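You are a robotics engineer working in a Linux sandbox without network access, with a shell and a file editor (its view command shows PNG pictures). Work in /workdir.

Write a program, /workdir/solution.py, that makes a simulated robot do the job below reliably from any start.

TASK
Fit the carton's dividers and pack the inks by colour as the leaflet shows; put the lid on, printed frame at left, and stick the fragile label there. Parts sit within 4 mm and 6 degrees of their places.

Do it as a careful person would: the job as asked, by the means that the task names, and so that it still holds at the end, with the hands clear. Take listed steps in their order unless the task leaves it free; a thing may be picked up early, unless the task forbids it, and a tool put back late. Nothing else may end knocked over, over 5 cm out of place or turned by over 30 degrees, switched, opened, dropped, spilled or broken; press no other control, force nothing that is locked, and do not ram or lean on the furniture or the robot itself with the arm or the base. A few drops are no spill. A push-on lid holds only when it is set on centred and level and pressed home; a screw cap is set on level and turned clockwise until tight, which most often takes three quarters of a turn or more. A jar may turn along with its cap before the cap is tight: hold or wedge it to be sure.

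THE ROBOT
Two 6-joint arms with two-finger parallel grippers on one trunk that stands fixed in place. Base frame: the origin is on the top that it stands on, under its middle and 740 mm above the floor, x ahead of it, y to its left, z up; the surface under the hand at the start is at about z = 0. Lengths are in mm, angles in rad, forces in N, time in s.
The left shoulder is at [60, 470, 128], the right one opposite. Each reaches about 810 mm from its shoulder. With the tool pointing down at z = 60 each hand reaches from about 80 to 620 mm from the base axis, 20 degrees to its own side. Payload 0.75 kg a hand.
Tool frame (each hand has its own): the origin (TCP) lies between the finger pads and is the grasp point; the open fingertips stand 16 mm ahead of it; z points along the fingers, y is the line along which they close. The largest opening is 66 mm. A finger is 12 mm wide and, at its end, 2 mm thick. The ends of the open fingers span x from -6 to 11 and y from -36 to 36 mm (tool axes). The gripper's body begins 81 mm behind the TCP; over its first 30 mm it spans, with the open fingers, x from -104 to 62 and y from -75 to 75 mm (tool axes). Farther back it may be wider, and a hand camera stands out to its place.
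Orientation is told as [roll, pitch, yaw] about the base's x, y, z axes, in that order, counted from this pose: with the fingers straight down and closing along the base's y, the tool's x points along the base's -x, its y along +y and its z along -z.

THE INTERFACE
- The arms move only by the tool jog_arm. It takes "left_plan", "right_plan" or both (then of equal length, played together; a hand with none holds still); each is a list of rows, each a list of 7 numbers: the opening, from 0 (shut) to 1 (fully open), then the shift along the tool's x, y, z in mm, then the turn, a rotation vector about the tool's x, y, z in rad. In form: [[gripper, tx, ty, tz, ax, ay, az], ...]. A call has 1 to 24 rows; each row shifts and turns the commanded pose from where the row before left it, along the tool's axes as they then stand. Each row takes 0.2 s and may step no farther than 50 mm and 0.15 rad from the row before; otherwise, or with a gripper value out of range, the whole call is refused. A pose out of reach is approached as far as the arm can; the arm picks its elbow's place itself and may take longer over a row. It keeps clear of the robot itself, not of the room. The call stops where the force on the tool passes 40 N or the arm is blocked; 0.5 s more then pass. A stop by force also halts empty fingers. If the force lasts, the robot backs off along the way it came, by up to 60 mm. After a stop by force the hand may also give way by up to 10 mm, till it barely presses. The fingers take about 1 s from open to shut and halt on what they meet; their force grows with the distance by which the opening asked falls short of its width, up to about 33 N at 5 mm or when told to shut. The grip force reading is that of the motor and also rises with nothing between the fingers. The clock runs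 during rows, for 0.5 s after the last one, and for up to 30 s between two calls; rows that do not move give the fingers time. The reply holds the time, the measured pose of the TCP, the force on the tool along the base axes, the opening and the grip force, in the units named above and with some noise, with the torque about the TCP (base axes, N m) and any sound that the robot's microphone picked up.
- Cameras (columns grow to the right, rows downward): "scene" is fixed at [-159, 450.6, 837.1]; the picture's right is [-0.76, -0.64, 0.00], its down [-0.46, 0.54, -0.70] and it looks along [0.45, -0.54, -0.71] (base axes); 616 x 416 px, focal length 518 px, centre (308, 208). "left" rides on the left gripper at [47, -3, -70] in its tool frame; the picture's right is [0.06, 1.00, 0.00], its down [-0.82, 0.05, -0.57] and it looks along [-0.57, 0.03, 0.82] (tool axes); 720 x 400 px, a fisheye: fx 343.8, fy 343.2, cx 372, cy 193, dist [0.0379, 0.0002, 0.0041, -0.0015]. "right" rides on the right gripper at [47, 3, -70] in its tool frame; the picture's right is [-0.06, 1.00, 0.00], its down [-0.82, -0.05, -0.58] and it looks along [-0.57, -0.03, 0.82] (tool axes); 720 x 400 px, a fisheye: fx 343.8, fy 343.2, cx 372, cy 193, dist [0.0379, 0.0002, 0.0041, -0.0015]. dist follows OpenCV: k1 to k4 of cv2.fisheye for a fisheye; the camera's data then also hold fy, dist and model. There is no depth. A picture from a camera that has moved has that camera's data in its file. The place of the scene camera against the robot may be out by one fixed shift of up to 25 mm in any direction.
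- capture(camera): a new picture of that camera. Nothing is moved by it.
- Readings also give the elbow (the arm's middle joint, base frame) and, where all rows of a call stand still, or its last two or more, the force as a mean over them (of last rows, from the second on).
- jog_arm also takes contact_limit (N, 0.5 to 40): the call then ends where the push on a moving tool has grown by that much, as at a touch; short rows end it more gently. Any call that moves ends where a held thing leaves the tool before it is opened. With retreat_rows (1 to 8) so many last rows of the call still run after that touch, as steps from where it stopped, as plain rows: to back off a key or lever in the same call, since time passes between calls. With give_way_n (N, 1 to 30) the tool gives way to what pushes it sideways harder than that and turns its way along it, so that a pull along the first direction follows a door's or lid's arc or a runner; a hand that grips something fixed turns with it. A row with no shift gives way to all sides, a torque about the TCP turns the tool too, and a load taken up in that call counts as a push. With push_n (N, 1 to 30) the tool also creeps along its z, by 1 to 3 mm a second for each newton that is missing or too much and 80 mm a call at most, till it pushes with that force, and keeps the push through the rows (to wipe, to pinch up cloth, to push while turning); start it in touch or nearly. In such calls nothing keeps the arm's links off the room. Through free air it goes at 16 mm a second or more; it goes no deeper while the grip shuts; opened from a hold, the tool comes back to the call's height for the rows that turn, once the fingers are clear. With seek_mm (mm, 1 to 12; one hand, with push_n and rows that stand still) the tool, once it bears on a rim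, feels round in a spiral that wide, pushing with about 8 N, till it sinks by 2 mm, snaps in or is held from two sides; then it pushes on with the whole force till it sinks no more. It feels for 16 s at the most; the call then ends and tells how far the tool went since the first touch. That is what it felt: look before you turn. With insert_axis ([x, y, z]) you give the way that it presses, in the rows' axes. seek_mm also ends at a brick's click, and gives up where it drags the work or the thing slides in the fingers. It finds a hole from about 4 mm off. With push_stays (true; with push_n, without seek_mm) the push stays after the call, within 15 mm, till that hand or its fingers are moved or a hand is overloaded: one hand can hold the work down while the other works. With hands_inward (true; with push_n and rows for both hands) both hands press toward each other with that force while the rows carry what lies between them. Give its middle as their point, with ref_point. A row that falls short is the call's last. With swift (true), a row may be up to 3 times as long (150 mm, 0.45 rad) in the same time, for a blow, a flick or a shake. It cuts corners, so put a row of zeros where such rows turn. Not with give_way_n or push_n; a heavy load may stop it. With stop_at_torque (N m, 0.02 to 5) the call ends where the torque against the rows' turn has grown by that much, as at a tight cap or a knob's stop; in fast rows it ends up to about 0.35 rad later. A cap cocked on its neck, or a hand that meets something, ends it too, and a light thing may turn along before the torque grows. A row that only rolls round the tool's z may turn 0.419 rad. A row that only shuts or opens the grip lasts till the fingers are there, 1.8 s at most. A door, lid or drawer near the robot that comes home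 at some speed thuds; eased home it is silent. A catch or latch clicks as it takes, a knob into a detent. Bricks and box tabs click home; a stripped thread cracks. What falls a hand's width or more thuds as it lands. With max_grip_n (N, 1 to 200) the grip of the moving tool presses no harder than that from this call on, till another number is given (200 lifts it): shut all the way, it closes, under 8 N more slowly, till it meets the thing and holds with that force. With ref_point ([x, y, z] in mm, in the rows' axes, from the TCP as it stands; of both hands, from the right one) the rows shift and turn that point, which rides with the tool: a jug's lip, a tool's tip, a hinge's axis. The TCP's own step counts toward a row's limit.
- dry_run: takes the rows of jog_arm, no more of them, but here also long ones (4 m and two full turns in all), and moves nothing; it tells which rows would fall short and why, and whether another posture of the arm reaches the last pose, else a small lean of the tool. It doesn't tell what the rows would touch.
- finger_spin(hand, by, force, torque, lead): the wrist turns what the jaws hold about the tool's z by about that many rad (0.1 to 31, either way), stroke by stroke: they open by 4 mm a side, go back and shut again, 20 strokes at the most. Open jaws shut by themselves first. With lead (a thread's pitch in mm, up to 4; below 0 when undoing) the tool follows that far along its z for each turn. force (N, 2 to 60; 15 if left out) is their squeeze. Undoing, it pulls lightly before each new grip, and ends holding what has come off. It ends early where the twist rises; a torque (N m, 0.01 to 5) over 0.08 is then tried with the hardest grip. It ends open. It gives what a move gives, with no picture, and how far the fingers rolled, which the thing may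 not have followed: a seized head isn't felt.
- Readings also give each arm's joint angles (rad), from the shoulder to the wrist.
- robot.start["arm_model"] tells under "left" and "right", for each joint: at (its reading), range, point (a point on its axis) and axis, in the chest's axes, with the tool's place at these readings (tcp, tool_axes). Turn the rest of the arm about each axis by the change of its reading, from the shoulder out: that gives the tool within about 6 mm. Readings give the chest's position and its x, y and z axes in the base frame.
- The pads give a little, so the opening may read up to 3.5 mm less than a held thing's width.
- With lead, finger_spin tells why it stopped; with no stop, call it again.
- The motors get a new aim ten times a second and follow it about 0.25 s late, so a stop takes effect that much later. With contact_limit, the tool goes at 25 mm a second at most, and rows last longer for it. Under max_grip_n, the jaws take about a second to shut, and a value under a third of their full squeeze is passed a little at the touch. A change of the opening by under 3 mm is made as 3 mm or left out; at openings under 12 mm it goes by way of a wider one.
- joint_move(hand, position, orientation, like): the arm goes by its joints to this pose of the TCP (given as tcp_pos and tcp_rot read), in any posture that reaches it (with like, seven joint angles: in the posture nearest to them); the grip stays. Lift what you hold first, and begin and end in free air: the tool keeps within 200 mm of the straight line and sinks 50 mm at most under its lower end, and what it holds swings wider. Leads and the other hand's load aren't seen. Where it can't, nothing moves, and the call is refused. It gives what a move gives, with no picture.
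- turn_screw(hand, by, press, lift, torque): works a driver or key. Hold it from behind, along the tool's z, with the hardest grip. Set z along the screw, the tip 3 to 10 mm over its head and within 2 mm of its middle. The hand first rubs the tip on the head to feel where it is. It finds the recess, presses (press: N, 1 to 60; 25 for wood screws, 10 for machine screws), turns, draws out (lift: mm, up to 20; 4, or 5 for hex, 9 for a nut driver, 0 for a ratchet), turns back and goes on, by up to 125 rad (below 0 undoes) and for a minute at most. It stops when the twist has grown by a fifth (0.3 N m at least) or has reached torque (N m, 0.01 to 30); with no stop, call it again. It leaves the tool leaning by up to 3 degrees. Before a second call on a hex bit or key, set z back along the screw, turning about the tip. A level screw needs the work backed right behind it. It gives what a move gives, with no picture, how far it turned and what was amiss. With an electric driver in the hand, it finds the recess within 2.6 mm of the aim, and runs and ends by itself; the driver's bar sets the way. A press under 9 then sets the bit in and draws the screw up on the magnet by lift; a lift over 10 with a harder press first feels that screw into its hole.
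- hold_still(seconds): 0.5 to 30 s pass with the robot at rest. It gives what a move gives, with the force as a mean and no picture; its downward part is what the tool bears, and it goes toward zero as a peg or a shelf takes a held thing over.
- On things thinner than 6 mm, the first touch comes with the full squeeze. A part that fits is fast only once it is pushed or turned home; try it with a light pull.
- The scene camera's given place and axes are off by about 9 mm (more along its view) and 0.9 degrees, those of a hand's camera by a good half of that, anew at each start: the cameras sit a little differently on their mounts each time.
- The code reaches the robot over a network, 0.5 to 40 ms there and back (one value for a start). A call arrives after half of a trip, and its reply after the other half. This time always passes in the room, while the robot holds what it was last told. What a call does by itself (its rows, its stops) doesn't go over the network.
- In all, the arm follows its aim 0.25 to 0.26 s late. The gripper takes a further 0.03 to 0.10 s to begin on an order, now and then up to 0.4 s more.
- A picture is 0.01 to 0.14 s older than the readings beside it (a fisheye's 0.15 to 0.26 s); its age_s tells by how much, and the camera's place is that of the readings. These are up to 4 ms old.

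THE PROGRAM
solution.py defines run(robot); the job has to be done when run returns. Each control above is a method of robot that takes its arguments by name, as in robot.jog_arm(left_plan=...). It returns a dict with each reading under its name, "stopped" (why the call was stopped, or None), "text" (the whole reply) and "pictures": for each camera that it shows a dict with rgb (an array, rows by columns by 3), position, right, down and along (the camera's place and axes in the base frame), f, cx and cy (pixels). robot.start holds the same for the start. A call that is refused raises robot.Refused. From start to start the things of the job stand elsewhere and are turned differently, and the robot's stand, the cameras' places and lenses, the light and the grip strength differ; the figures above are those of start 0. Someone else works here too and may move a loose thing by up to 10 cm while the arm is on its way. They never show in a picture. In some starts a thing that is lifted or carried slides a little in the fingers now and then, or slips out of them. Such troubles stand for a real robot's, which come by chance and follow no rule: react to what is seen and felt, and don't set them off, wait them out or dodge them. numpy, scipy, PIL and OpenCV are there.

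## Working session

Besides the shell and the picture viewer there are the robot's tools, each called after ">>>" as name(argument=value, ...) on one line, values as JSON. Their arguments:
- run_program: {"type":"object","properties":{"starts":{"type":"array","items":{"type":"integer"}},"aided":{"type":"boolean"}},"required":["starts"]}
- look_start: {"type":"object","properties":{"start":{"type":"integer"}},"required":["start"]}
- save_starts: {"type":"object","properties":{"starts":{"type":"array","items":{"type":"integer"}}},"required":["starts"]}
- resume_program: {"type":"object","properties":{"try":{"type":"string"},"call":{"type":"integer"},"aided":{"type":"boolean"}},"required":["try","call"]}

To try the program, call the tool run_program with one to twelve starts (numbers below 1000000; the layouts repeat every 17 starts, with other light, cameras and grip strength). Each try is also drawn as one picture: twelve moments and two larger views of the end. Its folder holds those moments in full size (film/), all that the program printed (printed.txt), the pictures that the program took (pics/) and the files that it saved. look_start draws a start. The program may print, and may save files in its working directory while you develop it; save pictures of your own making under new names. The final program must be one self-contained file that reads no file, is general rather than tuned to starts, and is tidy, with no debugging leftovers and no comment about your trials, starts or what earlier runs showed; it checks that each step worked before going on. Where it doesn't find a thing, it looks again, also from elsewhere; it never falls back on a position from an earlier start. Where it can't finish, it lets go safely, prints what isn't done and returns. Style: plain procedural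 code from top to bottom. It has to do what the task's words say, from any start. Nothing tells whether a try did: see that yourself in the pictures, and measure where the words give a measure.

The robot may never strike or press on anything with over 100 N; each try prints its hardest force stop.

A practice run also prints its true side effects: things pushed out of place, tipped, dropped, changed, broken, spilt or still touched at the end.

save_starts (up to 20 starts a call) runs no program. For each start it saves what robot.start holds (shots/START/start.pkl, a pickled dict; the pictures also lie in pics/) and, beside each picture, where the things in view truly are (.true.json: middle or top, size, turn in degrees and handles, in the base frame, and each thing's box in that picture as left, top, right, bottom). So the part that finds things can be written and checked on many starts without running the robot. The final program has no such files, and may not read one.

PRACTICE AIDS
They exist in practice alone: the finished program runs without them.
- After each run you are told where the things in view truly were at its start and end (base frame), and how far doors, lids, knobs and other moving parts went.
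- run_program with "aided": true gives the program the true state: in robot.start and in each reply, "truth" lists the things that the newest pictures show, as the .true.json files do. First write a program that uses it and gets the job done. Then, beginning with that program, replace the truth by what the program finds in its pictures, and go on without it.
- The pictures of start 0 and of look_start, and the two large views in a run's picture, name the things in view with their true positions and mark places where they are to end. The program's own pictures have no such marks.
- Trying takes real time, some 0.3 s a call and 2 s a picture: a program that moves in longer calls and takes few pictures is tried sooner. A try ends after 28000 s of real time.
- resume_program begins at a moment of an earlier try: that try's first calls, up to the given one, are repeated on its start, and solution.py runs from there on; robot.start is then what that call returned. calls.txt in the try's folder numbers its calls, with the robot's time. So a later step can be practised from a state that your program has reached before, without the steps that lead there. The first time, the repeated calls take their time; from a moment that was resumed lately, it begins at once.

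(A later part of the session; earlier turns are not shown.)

```bash
cd /workdir && cp dev/sol_039_final.py solution.py; for s in 81 90 88; do grep -A12 "take lid" runs/040_start$s/log.txt | grep -E "take lid|in hand|lower|done|seated" | cut -c1-150; done; echo; awk '$1>=100' runs/040_start87/log.txt | cut -c1-170 | head -130
```

```text
  708 take lid left mark 18 lean 0.5 11.0 [-2.  -1.4 -2.7]
  721    lower end [ 2.9 -0.5] height -1.7
  726     done true-est [-2.1  0.5  1. ] yaw 1 tilt 0 | carton [-2.2  0.6 -0.5]
  736 take lid left mark 11 lean 0.0 10.8 [ 0.3  0.3 -0.3]
  748       in hand 0.70 [ 1.5  0.2  2.   0.1  0.1 -0.2]
  756    lower end [ 1.5 -0.2] height 1.4
  765       seated 0.92 [ 0.8  0.3 -1.5 -0.2 -1.  -0.4] [-0.5  0.6 -1.5]
  765     done true-est [-1.8 -1.1  0. ] yaw 0 tilt 0 | carton [-2.2  0.6 -0.5]
  726 take lid left mark 9 lean 0.0 11.0 [-0.1 -0.6 -0.7]
  741    lower end [1.  0.3] height 0.2
  746     done true-est [-1.8  0.3  1. ] yaw 0 tilt 0 | carton [-0.9 -2.1 -0.5]
  756 take lid left mark 17 lean 0.5 11.0 [-0.3 -0.1  0.3]
  765       in hand 0.68 [-1.6 -0.4  0.6 -0.4 -0.2 -0.1]
  773    lower end [ 0.7 -2.5] height 0.8
  779       seated 0.93 [ 0.1 -0.3 -1.3 -0.2  0.  -0. ] [ 0.2 -0.  -1.3]
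  779     done true-est [-0.   2.4  0. ] yaw -0 tilt 0 | carton [-0.9 -3.1 -0.5]
  733 take lid left mark 37 lean 0.2 10.5 [ 1.3  1.  -0.9]
  742       in hand 0.32 [-7.  -0.  -3.9 -0.6 -0.7  0.2]
  744    lower end [1.9 0.6] height 56.9
  756       in hand 0.30 [-16.1   1.3  -5.2  -0.9   0.5   1.2]

  104       refresh carton 1.00 1.00 moved 0.8
  107       hover carton ('1.00 0.45', array([ 0.5, -0.1,  0. ]))
  114 take carton right mark 24 lean 0.0 2.3 [ 0.3  0.2 -1.3]
  126    lower end [-0.  -0.3] height -0.6
  127       eased [-0.3 -0.3 -0.5]
  132       refresh carton 1.00 1.00 moved 0.7
  132     done true-est [0. 0. 0.] yaw 1 tilt 0 | carton [-1.1  3.6  0.5]
  141       refresh carton 1.00 1.00 moved 0.6
  144       refresh long divider 0.98 0.98 moved 1.0
  147       hover long divider ('1.00 0.65', array([-0. ,  0.2, -0. ]))
  152 take long divider left mark 17 lean 0.3 2.3 [0.2 0.3 0.3]
  160       refresh carton 1.00 1.00 moved 0.5
  160     before true-est [ 0.3 -0.3  0.3] yaw 1 tilt 12 | carton [-1.1  3.   0.5]
  160       in hand 0.82 [ 1.6 -0.1  1.1 -0.1 -0.2 -0. ]
  160     over true-est [ 0.4  1.  -1.1] yaw 1 tilt 12 | carton [-1.1  3.   0.5]
  163 STOP left stopped in row 3 (left hand): the held thing left the tool; the commanded pose is now the measured one
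  163 SLIPPED long divider (array([275.4, -45.1,  77.7]), array([375.1, 131.3,   6. ]))
  166       refresh long divider 0.98 0.98 moved 3.6
  167       refresh long divider 0.78 0.78 moved 1.3
  170       hover long divider ('0.68 0.65', array([-0. ,  2.1,  1.1]))
  175 take long divider left mark 18 lean 0.3 2.1 [ 2.6 -0.1  0. ]
  179       refresh carton 1.00 1.00 moved 0.6
  179     before true-est [-0.1  6.7 28.4] yaw 0 tilt 29 | carton [-1.1  3.   0.5]
  179       in hand 0.47 [-15.2  -0.3  -4.7   0.2  12.5   0.4]
  179     over true-est [-0.1  6.7 28.4] yaw 0 tilt 29 | carton [-1.1  3.   0.5]
  183       e0 [ 1.   0.1 -0.4]
  194    lower end [ 1.4 -0.3] height -3.5
  194       eased [ 1.2 -0.2 -3.3]
  199       refresh carton 1.00 1.00 moved 0.8
  199       seated 0.79 [ 0.   1.2  1.9 -1.3 -0.4  1.7] [-0.3  2.3  1.8]
  199     done true-est [ 1.  -1.  25.5] yaw 2 tilt 17 | carton [-1.   3.6  0.5]
  206       refresh carton 0.98 0.98 moved 0.8
  209       refresh short divider 0.90 0.90 moved 2.8
  211       hover short divider ('1.00 1.00', array([-2.3, -0.2,  0.3]))
  217 take short divider right mark -8 lean 0.6 2.1 [-0.5  0.6 -1.1]
  227       refresh carton 0.94 0.94 moved 0.7
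  227     before true-est [2.5 0.  0.7] yaw 1 tilt 0 | carton [-0.8  4.3  0.5]
  227       in hand 0.74 [ 1.7  0.3  1.5 -0.2 -1.1  0.3]
  227     over true-est [ 1.2 -0.3 -0.8] yaw 0 tilt 0 | carton [-0.8  4.3  0.5]
  229       e0 [-0.2  2.8 29.4]
  229    lower end [0.6 3.6] height 85.8
  229       eased [ 0.4  4.2 85.5]
  229 BLOCKED short divider
  229     blocked true-est [ 1.  -0.8 -0. ] yaw -0 tilt 1 | carton [-0.8  4.3 -0.5]
  232       refresh carton 0.96 0.96 moved 0.7
  232     before true-est [ 0.8 -0.4  0. ] yaw 0 tilt 0 | carton [-0.7  4.2  0.5]
  232       in hand 0.75 [-0.3 -0.   0.5 -0.1 -0.1  0.1]
  232     over true-est [ 1.2 -0.4 -0.5] yaw 0 tilt 0 | carton [-0.7  4.2  0.5]
  236       e0 [1.4 2.  6.3]
  236    lower end [1.9 2.6] height 62.5
  237       eased [ 1.9  2.6 62.7]
  237 BLOCKED short divider
  237     blocked true-est [ 1.4 -0.4 -0.2] yaw -0 tilt 1 | carton [-0.7  4.2 -0.5]
  240       refresh carton 0.96 0.96 moved 0.7
  240     before true-est [ 1.7 -0.5 -0.7] yaw 0 tilt 1 | carton [-0.7  4.3  0.5]
  240       in hand 0.76 [ 0.8  0.   0.5 -0.2 -1.3  0.2]
  240     over true-est [ 1.4 -0.5 -1.2] yaw -0 tilt 1 | carton [-0.7  4.3  0.5]
  244       e0 [2.2 1.  7.2]
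  244    lower end [2.7 1.2] height 63.5
  245       eased [ 1.8  2.4 62.8]
  245 BLOCKED short divider
  245     blocked true-est [ 1.4 -1.1  0.7] yaw -0 tilt 1 | carton [-0.7  4.3 -0.5]
  248       refresh carton 0.96 0.96 moved 0.7
  248     before true-est [ 1.2 -0.5 -1. ] yaw 0 tilt 1 | carton [-0.7  4.4  0.5]
  248       in hand 0.79 [ 0.5  0.1  1.2 -0.  -2.  -0.1]
  248     over true-est [ 1.4 -0.6 -2.1] yaw 1 tilt 1 | carton [-0.7  4.4  0.5]
  249       e0 [ 1.5  1.4 30.6]
  249    lower end [1.8 2.3] height 86.8
  250       eased [ 2.3  2.6 86.8]
  250 BLOCKED short divider
  250     blocked true-est [ 1.  -1.  -2.3] yaw 0 tilt 1 | carton [-0.7  4.4  0.5]
  253       refresh carton 0.96 0.96 moved 0.8
  253     before true-est [ 1.8 -0.7 -2.3] yaw -0 tilt 1 | carton [-0.7  4.3  0.5]
  253       in hand 0.69 [ 0.6  0.  -0.3 -0.1  0.5  0.1]
  253     over true-est [ 1.  -0.8 -2. ] yaw -0 tilt 1 | carton [-0.7  4.3  0.5]
  254       e0 [ 1.4  2.7 30.9]
  254    lower end [2.2 3.4] height 87.4
  255       eased [ 2.2  3.  87.4]
  255 BLOCKED short divider
  255     blocked true-est [ 1.3 -1.  -1.9] yaw 0 tilt 1 | carton [-0.7  4.3  0.5]
  258       refresh carton 0.96 0.96 moved 0.8
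  258     before true-est [ 0.7 -0.8 -1.5] yaw 0 tilt 1 | carton [-0.8  4.6  0.5]
  258       in hand 0.75 [ 0.1  0.   0.2 -0.1 -0.8  0. ]
  258     over true-est [ 1.  -0.9 -1.7] yaw 0 tilt 1 | carton [-0.8  4.6  0.5]
  259       e0 [ 1.3  1.7 30.3]
  259    lower end [2.1 2.6] height 86.7
  260       eased [ 2.4  2.5 86.7]
  260 BLOCKED short divider
  260     blocked true-est [ 1.4 -1.2 -1.2] yaw -0 tilt 1 | carton [-0.8  4.6  0.5]
  263       refresh carton 0.95 0.95 moved 0.7
  263     before true-est [ 2.  -1.5 -1.3] yaw 0 tilt 1 | carton [-0.8  4.5  0.5]
  263       in hand 0.71 [ 0.3 -0.1  0.2  0.  -0.5 -0.1]
  263     over true-est [ 1.9 -1.4 -1.5] yaw 0 tilt 1 | carton [-0.8  4.5  0.5]
  264       e0 [ 1.9  1.3 30.2]
  264    lower end [2.5 1.5] height 86.6
  265       eased [ 2.5  1.  86.6]
  265 BLOCKED short divider
  265     blocked true-est [ 1.6 -0.9 -0.1] yaw 0 tilt 2 | carton [-0.8  4.5  0.5]
  267 NOTE put back short divider
  281    lower end [1.2 2.8] height 15.0
  282       eased [ 1.3  2.7 15.1]
  290    lower end [-0.3  3.8] height 1.1
  291       eased [-0.3  3.7  1.6]
  296       refresh short divider 0.96 0.96 moved 7.0
  298       hover short divider ('0.97 1.00', array([0.1, 0.4, 0.1]))
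  304 take short divider right mark -8 lean 0.6 2.1 [ 0.4 -1.5  1.6]
  314       refresh carton 0.93 0.93 moved 1.1
  314     before true-est [-1.3 -0.6 -0.9] yaw 0 tilt 0 | carton [-0.8  4.5  0.5]
  314       in hand 0.79 [-0.5 -0.4  0.1  0.  -0.7 -0.4]
  314     over true-est [-0.5 -0.2 -1. ] yaw 0 tilt 0 | carton [-0.8  4.5  0.5]
  316       e0 [ 1.1  0.6 29.3]
  316    lower end [1.6 1. ] height 85.6
  316       eased [ 2.   0.6 85.6]
  316 BLOCKED short divider
  316     blocked true-est [ 0.2  0.5 -0.1] yaw 1 tilt 1 | carton [-0.8  4.5 -0.5]
  319       refresh carton 1.00 1.00 moved 1.1
  319     before true-est [-0.3 -0.2 -0.4] yaw 1 tilt 1 | carton [-0.8  4.6  0.5]
  319       in hand 0.73 [-0.4  0.2  1.  -0.  -0.4  0.1]
  319     over true-est [ 0.3 -0.5 -1.4] yaw 1 tilt 1 | carton [-0.8  4.6  0.5]
  323       e0 [0.2 1.3 1.5]
  327    lower end [1.7 3.6] height 37.0
  328       eased [ 1.8  3.5 37.2]
  328 BLOCKED short divider
  328     blocked true-est [-0.4 -1.1 -0.7] yaw 0 tilt 2 | carton [0.2 5.6 0.5]
  331       refresh carton 1.00 1.00 moved 2.1
  331     before true-est [ 1.1 -1.  -0.8] yaw 1 tilt 1 | carton [-0.7  5.2  0.5]
  331       in hand 0.82 [ 0.1  0.2  2.  -0.  -1.7  0.1]
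  331     over true-est [ 1.7 -1.2 -2.8] yaw 1 tilt 1 | carton [-0.7  5.2  0.5]
  335       e0 [-0.4  0.8  0.2]
  339    lower end [-0.2  5.3] height 38.6
```

```bash
cd /workdir && ls && wc -l src/* solution.py && cmp solution.py dev/sol_039_final.py
```

```text
dev
pics
runs
shots
solution.py
src
src_032b
src_038
src_old1
start0
view
   118 src/00_head.py
   294 src/10_arm.py
   342 src/20_see.py
   200 src/30_cal.py
   231 src/40_plan.py
   334 src/50_do.py
    84 src/60_label.py
    69 src/90_run.py
    62 src/95_dev.py
  1621 solution.py
  3355 total
```

```bash
cd /workdir && cat src/00_head.py src/10_arm.py
```

```text
"""Packs eight ink bottles into a carton with dividers, puts the lid on and sticks the fragile label on it.

The hands first photograph the table from several sides. The edges of the things in these pictures give
both the things' places and the errors of the arms' readings. Every step then looks again from close by.
Poses are 4 x 4 matrices in mm; a thing's own frame lies at the middle of its foot, x along its length.
"""
import cv2
import numpy as np
from numpy.linalg import inv, norm
from scipy.linalg import block_diag
from scipy.optimize import least_squares
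from scipy.spatial.transform import Rotation

# The robot.
SIDE = {"left": -1, "right": 1}
OTHER = {"left": "right", "right": "left"}
SHOULDER = {hand: np.array([60.0, -470.0 * side, 128.0]) for hand, side in SIDE.items()}
ELBOW_OFFSET, LINK, HAND, REACH = 59.55, 300.0, 199.8, 592.0
JOINT_LOW = np.array([-2.9, -1.7, 0.5, -2.9, -1.7, -2.95])
JOINT_HIGH = np.array([2.9, 1.17, 2.95, 2.9, 2.1, 2.95])
# How far ahead the hands should go at most, and the place that both of them reach best.
FAR_EDGE, EASY_REACH = 560.0, (260, -15)
# The likely size of the errors of a camera's mount, of the joints' zeros and of an arm's base; the mounts as given.
ERROR_SPREAD = np.repeat([7, 0.015, 0.015, 0.05, 5, 0.004], 3)
CAMERA_PLACE = {hand: (47.25, 2.75 * side, -69.8) for hand, side in SIDE.items()}
CAMERA_TURN = {hand: Rotation.from_matrix(np.transpose([[-0.06 * side, 0.998, 0], [-0.817, -0.049 * side, -0.575],
                                                        [-0.574, -0.035 * side, 0.818]])).as_rotvec()
               for hand, side in SIDE.items()}
FULL_OPENING = 66.0
PAD = np.array([2.5, 0.0, 8.0])
# A finger in the tool frame, y counted from its pad: its silhouette, the rim of what it hides, and balls that hold it.
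FINGER = np.array([[16.5, 20.7, -27.5], [8.46, 0.15, 15.5], [-1.63, 0, 14.9], [-19.7, 5.05, -35]])
FINGER_RIM = np.array([[24, 130, -37], [21, 24, -37], [9, -0.3, 16], [-2, -0.5, 15], [-23, 5.5, -45], [-30, 7.5, -65]])
FINGER_BALLS = np.array([[3, 1, 11, 4], [3, 4, 0, 7], [0, 9, -18, 13], [14, 16, -42, 16], [-14, 16, -42, 16],
                         [0, 18, -65, 26]])
BODY_BALLS = np.array([[0, 55, -96, 24], [0, -55, -96, 24], [0, 0, -100, 36], [55, 0, -84, 30], [-82, 0, -105, 28],
                       [0, 0, -150, 45], [0, 0, -200, 45]])

# The things: sizes; the cells' pitch; the heights of the carton's floor, of the seated lid and of a thing's middle.
CARTON, LID, LABEL, CAP_RADIUS = (189, 93, 55), (198, 102, 50), (46, 74, 0.3), 11.7
PITCH, FLOOR, LID_SEAT, MIDDLE = 45.0, 3.0, 34.0, 46.0
# Plan: rectangles (x, y, length, width) that show a thing's colour at the heights in levels. Bodies: blocks
# (x, y, length, width, rounding, height) to keep clear of. Width: where the fingers take it. Rise: the first, straight
# lift. Carry: the hand's height on the way. Way in: shifts along it, heights and tilts that lead into its seat.
SET_DOWN, INTO_CELL = [(0, 48, 0), (0, 14, 0)], [(0, 92, 0), (0, 57, 0), (0, 34, 0)]
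KINDS = {
    "carton": dict(plan=[(0, 0, 189, 93)], levels=(2, 53), cell=4, period=180, foot=3, view=250, width=3, squeeze=12,
                   rise=10, carry=142, way_in=SET_DOWN,
                   bodies=[(0, 0, 189, 93, 0, 3), (-93, 0, 3, 93, 0, 55), (93, 0, 3, 93, 0, 55),
                           (0, -45, 189, 3, 0, 55), (0, 45, 189, 3, 0, 55)]),
    "long divider": dict(plan=[(0, 0, 181, 3)], levels=(19, 39), cell=3, period=180, foot=6, view=200, width=3,
                         squeeze=25, rise=20, carry=145, bodies=[(0, 0, 181, 3, 0, 46)],
                         way_in=[(0, 100, 0.2), (0, 72, 0.2), (0, 56, 0.2), (-3, 53, 0.12), (-6, 49, 0.05),
                                 (-8, 42, 0.02)]),
    "short divider": dict(plan=[(0, 0, 85, 3)], levels=(19, 39), cell=3, period=180, foot=6, view=170, width=3,
                          squeeze=25, rise=20, carry=145, bodies=[(0, 0, 85, 3, 0, 46)],
                          way_in=[(0, 90, 0), (0, 56, 0)]),
    "bottle": dict(plan=[(0, 0, 16, 16)], levels=(63, 75), cell=2.5, period=1, foot=0, view=160, width=23.5, squeeze=25,
                   rise=10, carry=172, way_in=INTO_CELL, bodies=[(0, 0, 0, 0, 19, 54), (0, 0, 0, 0, 12, 78)]),
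    "lid": dict(plan=[(0, 0, 198, 102)], levels=(3, 48), cell=4, period=180, foot=0, view=250, width=10, squeeze=33,
                rise=10, carry=174, way_in=[(0, 61, 0), (0, 26, 0)],
                bodies=[(0, 0, 198, 102, 0, 50), (0, 0, 64, 10, 0, 75)]),
    "label": dict(plan=[(0, 0, 46, 74)], levels=(0,), cell=2, period=180, foot=75.3, view=160, width=0.3, squeeze=25,
                  rise=45, carry=190, way_in=[(0, 35, 0), (0, 0, 0)], bodies=[(0, 0, 46, 74, 0, 1)]),
    "rack": dict(plan=[(0, 0, 181, 3), (0, -38, 85, 3), (0, -76, 85, 3), (0, -114, 85, 3)], levels=(9, 39), cell=4,
                 period=360, foot=6, bodies=[(0, -57, 60, 145, 0, 15)]),
    "mat": dict(plan=[(0, 0, 245, 150)], levels=(3,), cell=4, period=180, foot=0, covered=0,
                bodies=[(0, 0, 245, 150, 0, 3)]),
    "feeder": dict(bodies=[(0, 0, 120, 118, 0, 75)]),
    "trunk": dict(bodies=[(0, 0, 0, 0, 58, 70), (0, 0, 0, 0, 40, 900), (60, 470, 0, 0, 70, 170),
                          (60, -470, 0, 0, 70, 170)]),
    "guard": dict(bodies=[(60, 470, 0, 0, 120, 100), (60, -470, 0, 0, 120, 100)]),
}
# The zones round its shoulders that the robot keeps its hands out of.
GUARD = {"kind": "guard", "pose": np.eye(4)}
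# Where a thing is aimed when it has come down on a rim: a little off its seat, to one side after another.
SIDESTEPS = [(0, 0), (0, 0), (0, 0), (0, 1.8), (0, -1.8), (1.8, 0), (-1.8, 0)]

# The leaflet, seen from the carton's printed side: the inks from left to right, and the middle of the lid's frame.
BACK_ROW, FRONT_ROW = ("green", "blue", "red", "yellow"), ("red", "yellow", "green", "blue")
CELLS = [((k - 1.5) * PITCH, y * PITCH, row[k])
         for row, y in ((BACK_ROW, 0.5), (FRONT_ROW, -0.5)) for k in (3, 2, 1, 0)]
FRAME_X = -66.2

# Colours: hue, its range, saturations, values; and the mixes of red, green and blue that bring out an edge.
TABLE_COLOUR = np.array([123.0, 154.0, 134.0])
COLOURS = {"card": (35, 22, (0.2, 0.78), (30, 400)), "white": (0, 180, (0, 0.12), (120, 500)),
           "navy": (212, 25, (0.15, 0.7), (20, 130)), "red": (0, 16, (0.25, 1), (70, 500)),
           "green": (138, 20, (0.36, 1), (60, 500)), "blue": (212, 18, (0.3, 1), (85, 500)),
           "yellow": (64, 21, (0.3, 1), (85, 500)), "black": (0, 180, (0, 0.16), (0, 110)),
           "glass": (0, 180, (0.4, 1), (0, 500)), "pale": (0, 180, (0, 0.16), (85, 500)),
           "tinted": (0, 180, (0.13, 1), (0, 500))}
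CARD, BRIGHT, WHITE = np.array([[1, 0, -1], [0.7, 0.4, 0.1], [1, -0.9, 0.5]])
INK = {"red": np.array([1, -0.5, -0.5]), "green": np.array([-0.8, 1.1, -0.3]),
       "blue": np.array([-0.8, -0.1, 1]), "yellow": np.array([0.6, 0.6, -1])}

# Places, headings and leans of the hands for the first pictures.
SURVEY = {
    "left": [(190, 400, 260, 0, 0), (350, 280, 230, 0, 0), (170, 190, 260, -0.3, 0.15), (220, 50, 210, 0, 0),
             (330, 60, 220, 1.4, 0), (300, 220, 230, -1.57, 0.1), (400, 130, 200, -2.5, 0),
             (300, 270, 180, -1.45, 0.7)],
    "right": [(190, -400, 260, 0, 0), (390, -470, 230, 0, 0), (330, -330, 260, -1.4, 0), (350, -230, 230, 0, 0),
              (170, -190, 260, 0.3, 0.15), (220, -50, 210, 0, 0), (330, -60, 220, -1.4, 0), (300, -220, 230, 1.57, 0.1),
              (400, -130, 200, 2.5, 0), (400, -330, 230, 2.7, 0), (300, -470, 250, 2.6, 0),
              (300, -270, 180, 1.45, 0.7)],
}
UP = np.array([0.0, 0.0, 1.0])

# What is known as the job goes on: the robot's last reply and the single things by kind, each arm's state, all things.
world, arms, things = {}, {}, []


class Stuck(Exception):
    """The job cannot go on."""


class Slipped(Exception):
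    """A hand has lost what it held."""
# ---------------------------------------------------------------- poses and kinematics

def pose(place=(0, 0, 0), turn=(0, 0, 0)):
    """4 x 4 matrix from a position and a rotation vector."""
    m = np.eye(4)
    m[:3, :3] = cv2.Rodrigues(np.array(turn, float))[0]
    m[:3, 3] = place
    return m


def twist(m):
    """Position and rotation vector of a 4 x 4 matrix."""
    return np.r_[m[:3, 3], Rotation.from_matrix(m[:3, :3]).as_rotvec()]


def upright(x, y, z, yaw=0.0):
    return pose((x, y, z), (0, 0, yaw))


def raised(m, height):
    return pose((0, 0, height)) @ m


def heading(m):
    return np.arctan2(m[1, 0], m[0, 0])


def distance(a, b):
    """How far two poses lie apart, a turn counting by what it moves 60 mm from its axis."""
    return norm(twist(inv(a) @ b) * (1, 1, 1, 60, 60, 60))


def wrapped(angle, period=2 * np.pi):
    return (angle + period / 2) % period - period / 2


def carried(m, points):
    """Points given in the frame of a pose, in the frame outside it."""
    return np.asarray(points) @ m[:3, :3].T + m[:3, 3]


def pointing(place, yaw, lean=0.0):
    """Tool pose with the fingers down, the camera facing yaw and the fingers leant that way."""
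    return upright(*place, yaw) @ pose(turn=(0, np.pi - lean, 0))


def forward(hand, q):
    """The tool pose at these joint angles."""
    upper = pose(SHOULDER[hand], (0, 0, q[0])) @ pose(turn=(0, q[1], 0))
    fore = upper @ pose((ELBOW_OFFSET, 0, LINK), (0, q[2], 0)) @ pose((0, 0, LINK), (0, 0, q[3]))
    return fore @ pose(turn=(0, q[4], 0)) @ pose((0, 0, HAND), (0, 0, q[5]))


def inverse(hand, tool, near):
    """Joint angles for a tool pose, with the wrist in the posture nearest to the given angles."""
    x, y, z = tool[:3, 3] - HAND * tool[:3, 2] - SHOULDER[hand]
    upper, kink = np.hypot(ELBOW_OFFSET, LINK), np.arctan2(ELBOW_OFFSET, LINK)
    bend = np.arccos(np.clip((x * x + y * y + z * z - upper ** 2 - LINK ** 2) / (2 * upper * LINK), -1, 1))
    lift = np.arctan2(np.hypot(x, y), z) - np.arctan2(LINK * np.sin(bend), upper + LINK * np.cos(bend))
    arm = [np.arctan2(y, x), lift - kink, bend + kink]
    m = (pose(turn=(0, 0, arm[0])) @ pose(turn=(0, lift + bend, 0))).T @ tool
    sign = 1 if m[0, 2] * np.cos(near[3]) + m[1, 2] * np.sin(near[3]) > 0 else -1
    return np.r_[arm, np.arctan2(sign * m[1, 2], sign * m[0, 2]), sign * np.arccos(np.clip(m[2, 2], -1, 1)),
                 np.arctan2(sign * m[2, 1], -sign * m[2, 0])]


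def within_limits(q):
    return bool(np.all((q > JOINT_LOW) & (q < JOINT_HIGH)))


def joints(hand):
    """The arm's joint angles as the motors read them."""
    reply, side = world["reply"], SIDE[hand]
    tool = pose(reply[hand + "_tcp_pos"], Rotation.from_euler("xyz", reply[hand + "_tcp_rot"]).as_rotvec())
    near = np.array(reply[hand + "_joint angles"])[[0, 1, 3, 4, 5, 6]] * [side, 1, 1, side, 1, side]
    return inverse(hand, tool @ pointing((0, 0, 0), 0), near)


def base_error(hand, errors):
    return pose(SHOULDER[hand] + errors[12:15], errors[15:18]) @ pose(-SHOULDER[hand])


def true_tool(hand, q, errors):
    """Where the tool truly is at these readings. Errors: camera mount, joint zeros, arm base; six each."""
    return base_error(hand, errors) @ forward(hand, q + errors[6:12])


def mount(hand, errors):
    """The camera's pose in the tool frame."""
    return pose(errors[:3]) @ pose(CAMERA_PLACE[hand], errors[3:6]) @ pose(turn=CAMERA_TURN[hand])


def tool_now(hand):
    """Where the tool truly is now."""
    return true_tool(hand, joints(hand), arms[hand]["errors"])


def readings_for(hand, tool, near=np.zeros(6)):
    """The joint readings at which the tool truly has this pose."""
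    errors = arms[hand]["errors"]
    return inverse(hand, inv(base_error(hand, errors)) @ tool, near) - errors[6:12]


# ---------------------------------------------------------------- moving

def lead(hand, q, way):
    """How far the joints' aim has to lie beyond q, against sag and against friction in the way they go."""
    tool = forward(hand, q)
    reach = np.hypot(*(tool[:2, 3] - 130 * tool[:2, 2] - SHOULDER[hand][:2]))
    sag = np.array([0, 0.038 * reach, 10, 0, 0, 0])
    friction = np.array([4.5, 0.025 * reach, 8, 3, 3, 4])
    return (friction * way - sag) / 1000


def drive(hand, path, learn=1.0):
    """Takes the arm through these joint readings, and tells whether it got to the end without a stop. A joint
    does not turn back for a trifle. The share learn of the miss at the end is allowed for from then on."""
    arm, rows, stopped = arms[hand], [], None
    for q in path:
        going = np.abs(q - arm["at"]) > np.where((q - arm["at"]) * arm["way"] < 0, 0.003, 0.0004)
        arm["way"], arm["at"] = np.where(going, np.sign(q - arm["at"]), arm["way"]), np.where(going, q, arm["at"])
        aim = forward(hand, arm["at"] + lead(hand, arm["at"], arm["way"]))
        rows += [[arm["opening"] / FULL_OPENING, *step.tolist()] for step in short_steps(twist(inv(arm["aim"]) @ aim))]
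        arm["aim"] = aim
    while rows and not stopped:
        world["reply"] = world["robot"].jog_arm(**{hand + "_plan": rows[:24]})
        rows, stopped = rows[24:], world["reply"]["stopped"]
    if stopped:
        log("STOP", hand, stopped[:150])
        arm["way"], learn = np.zeros(6), 1.0
    take_bearings(hand, learn)
    if arm["holds"] and ("left the tool" in str(stopped)
                         or world["reply"][hand + "_opening"] < 0.4 * arm["holds"]["width"] - 0.3):
        raise Slipped(hand)
    return not stopped


def take_bearings(hand, share=1.0):
    """Draws the reckoned place of the joints, and of their aim, toward what the motors read."""
    arm = arms[hand]
    arm["at"] = arm["at"] + share * (joints(hand) - arm["at"])
    arm["aim"] = forward(hand, arm["at"] + lead(hand, arm["at"], arm["way"]))


def swing(hand, q):
    """Goes to these readings in a move by joints, which alone takes the wrist through its straight posture.
    Tells whether the robot found a way."""
    tool, side, robot = forward(hand, q) @ pointing((0, 0, 0), 0), SIDE[hand], world["robot"]
    try:
        world["reply"] = robot.joint_move(
            hand=hand, position=tool[:3, 3].tolist(),
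            orientation=Rotation.from_matrix(tool[:3, :3]).as_euler("xyz").tolist(),
            like=np.insert(q * [side, 1, 1, side, 1, side], 2, 0).tolist())
    except robot.Refused:
        log("NOTE refused swing", hand, q)
        return False
    arms[hand]["way"] = np.sign(q - arms[hand]["at"])
    take_bearings(hand)
    return True


def short_steps(row):
    """A shift and turn, cut into steps that the robot takes."""
    count = int(max(norm(row[:3]) / 48, norm(row[3:]) / 0.145)) + 1
    marks = [pose(*np.split(row * k / count, 2)) for k in range(count + 1)]
    return [twist(inv(a) @ b) for a, b in zip(marks, marks[1:])]


def ease(hand):
    """Takes the push off a tool that bears on something."""
    arms[hand].update(at=joints(hand), way=np.zeros(6))
    drive(hand, [joints(hand)], 0)


def rows_needed(start, end, step):
    change = twist(inv(start) @ end)
    return max(norm(change[:3]) / step, norm(change[3:]) / 0.11)


def straight(start, end, step):
    """The poses that lead on from one to another in steps of that many mm."""
    count, change = int(rows_needed(start, end, step)) + 1, twist(inv(start) @ end)
    return [start @ pose(*np.split(change * k / count, 2)) for k in range(1, count + 1)]


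def postures(hand, tools, q):
    """The readings q, and those for the tool poses that follow on, each in the posture of the one before."""
    path = [q]
    for tool in tools:
        path.append(readings_for(hand, tool, path[-1]))
    return path


def follow(hand, tools, learn=1.0):
    """Takes the tool through these poses and lets it come to rest."""
    path = postures(hand, tools, joints(hand))
    return drive(hand, path[1:] + path[-1:], learn)


def slide(hand, target, step=20, learn=1.0):
    """Moves the tool along a straight line."""
    return follow(hand, straight(tool_now(hand), target, step), learn)


def approach(hand, start, end, learn=0.7):
    """Goes on from one pose to another by short steps, which in free air bring the tool ever closer to that line.
    Tells whether it got there without coming down on something."""
    stops = [start] + straight(start, end, 12)
    for a, b in zip(stops, stops[1:]):
        if not follow(hand, straight(a, b, 5), learn) or tool_now(hand)[2, 3] - b[2, 3] > 6:
            return False
    return True


def lifted(hand, tool, height):
    """The pose raised to at least that height, and drawn in toward the shoulder as far as that needs."""
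    tool = raised(tool, max(0, height - tool[2, 3]))
    wrist = tool[:3, 3] - HAND * tool[:3, 2] - SHOULDER[hand]
    excess = max(0, 1 - np.sqrt(REACH ** 2 - wrist[2] ** 2) / norm(wrist[:2]))
    return pose((*-excess * wrist[:2], 0)) @ tool


def hand_balls(tool, opening=FULL_OPENING):
    """Centres and radii of balls that hold the hand."""
    fingers = FINGER_BALLS + (0, opening / 2, 0, 0)
    balls = np.vstack([fingers, fingers * (1, -1, 1, 1), BODY_BALLS])
    return carried(tool, balls[:, :3]), balls[:, 3]


def hand_gap(tool, other_tool, opening=FULL_OPENING):
    """The room between the two hands at these tool poses."""
    (centres, radii), (other_centres, _) = hand_balls(tool, opening), hand_balls(other_tool, opening)
    return np.min(norm(centres[:, None] - other_centres, axis=2) - radii[:, None] - radii)


def droop(hand, tool):
    """How far the lowest corner of a held thing hangs under the middle of its foot, with the tool at that pose."""
    plan = arms[hand]["holds"]
    if not plan:
        return 0
    _, _, length, width, rounding, _ = KINDS[plan["thing"]["kind"]]["bodies"][0]
    return np.abs((tool @ plan["held"])[2, :2]) @ (length / 2 + rounding, width / 2 + rounding)


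def route(hand, target, height):
    """Joint readings that lead up, across at that height with all joints turning evenly, and down to a pose.
    The wrist turns over only if it would otherwise meet a limit on the way down."""
    up, *downs = (postures(hand, straight(tool, lifted(hand, tool, height), 25), readings_for(hand, tool, near))
                  for tool, near in ((tool_now(hand), joints(hand)), (target, np.zeros(6)),
                                     (target, np.full(6, np.pi))))
    down = max(downs, key=lambda path: all(map(within_limits, path)))
    marks = [forward(hand, q) for q in np.linspace(up[-1], down[-1], 11)]
    count = int(10 * max(rows_needed(a, b, 32) for a, b in zip(marks, marks[1:]))) + 2
    across = []
    for q in np.linspace(up[-1], down[-1], count)[1:-1]:
        tool = true_tool(hand, q, arms[hand]["errors"])
        across.append(readings_for(hand, lifted(hand, tool, height + droop(hand, tool)), q).clip(JOINT_LOW, JOINT_HIGH))
    return up[1:] + across + down[::-1]


def take_route(hand, path):
    """Drives along a route, swinging over the part where the wrist is straight."""
    stretched = [k for k, q in enumerate(path[:-1]) if abs(q[4]) < 0.15]
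    if stretched:
        drive(hand, path[:stretched[0]])
        path = path[stretched[-1] + 1:]
        path = path[next((k for k, q in enumerate(path[:6]) if swing(hand, q)), 0):]
    drive(hand, path + path[-1:])


def park(hand):
    take_route(hand, route(hand, pointing((230, -430 * SIDE[hand], 260), 0), 200))


def travel(hand, target, height=140, make_way=True):
    """Takes the tool to a pose by way of that height, and tells whether it got there. If the other hand is in
    the way, that one makes way, or else this one goes round by its resting place."""
    for again in (False, True):
        tools = [true_tool(hand, q, arms[hand]["errors"]) for q in route(hand, target, height)]
        if again or min(hand_gap(tool, tool_now(OTHER[hand])) for tool in tools) < (30 if make_way else 10):
            park(OTHER[hand] if make_way else hand)
        take_route(hand, route(hand, target, height))
        if distance(tool_now(hand), target) < 25:
            return True
        log("NOTE short of target", hand, twist(inv(target) @ tool_now(hand)), joints(hand), world["reply"]["text"].split("\n")[-2:])
    return False


def set_fingers(hand, opening, **options):
    """Opens or shuts the fingers, and gives the opening that they come to."""
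    arms[hand]["opening"] = opening
    row = [opening / FULL_OPENING, 0, 0, 0, 0, 0, 0]
    world["reply"] = world["robot"].jog_arm(**{hand + "_plan": [row] * 3}, **options)
    return world["reply"][hand + "_opening"]
```

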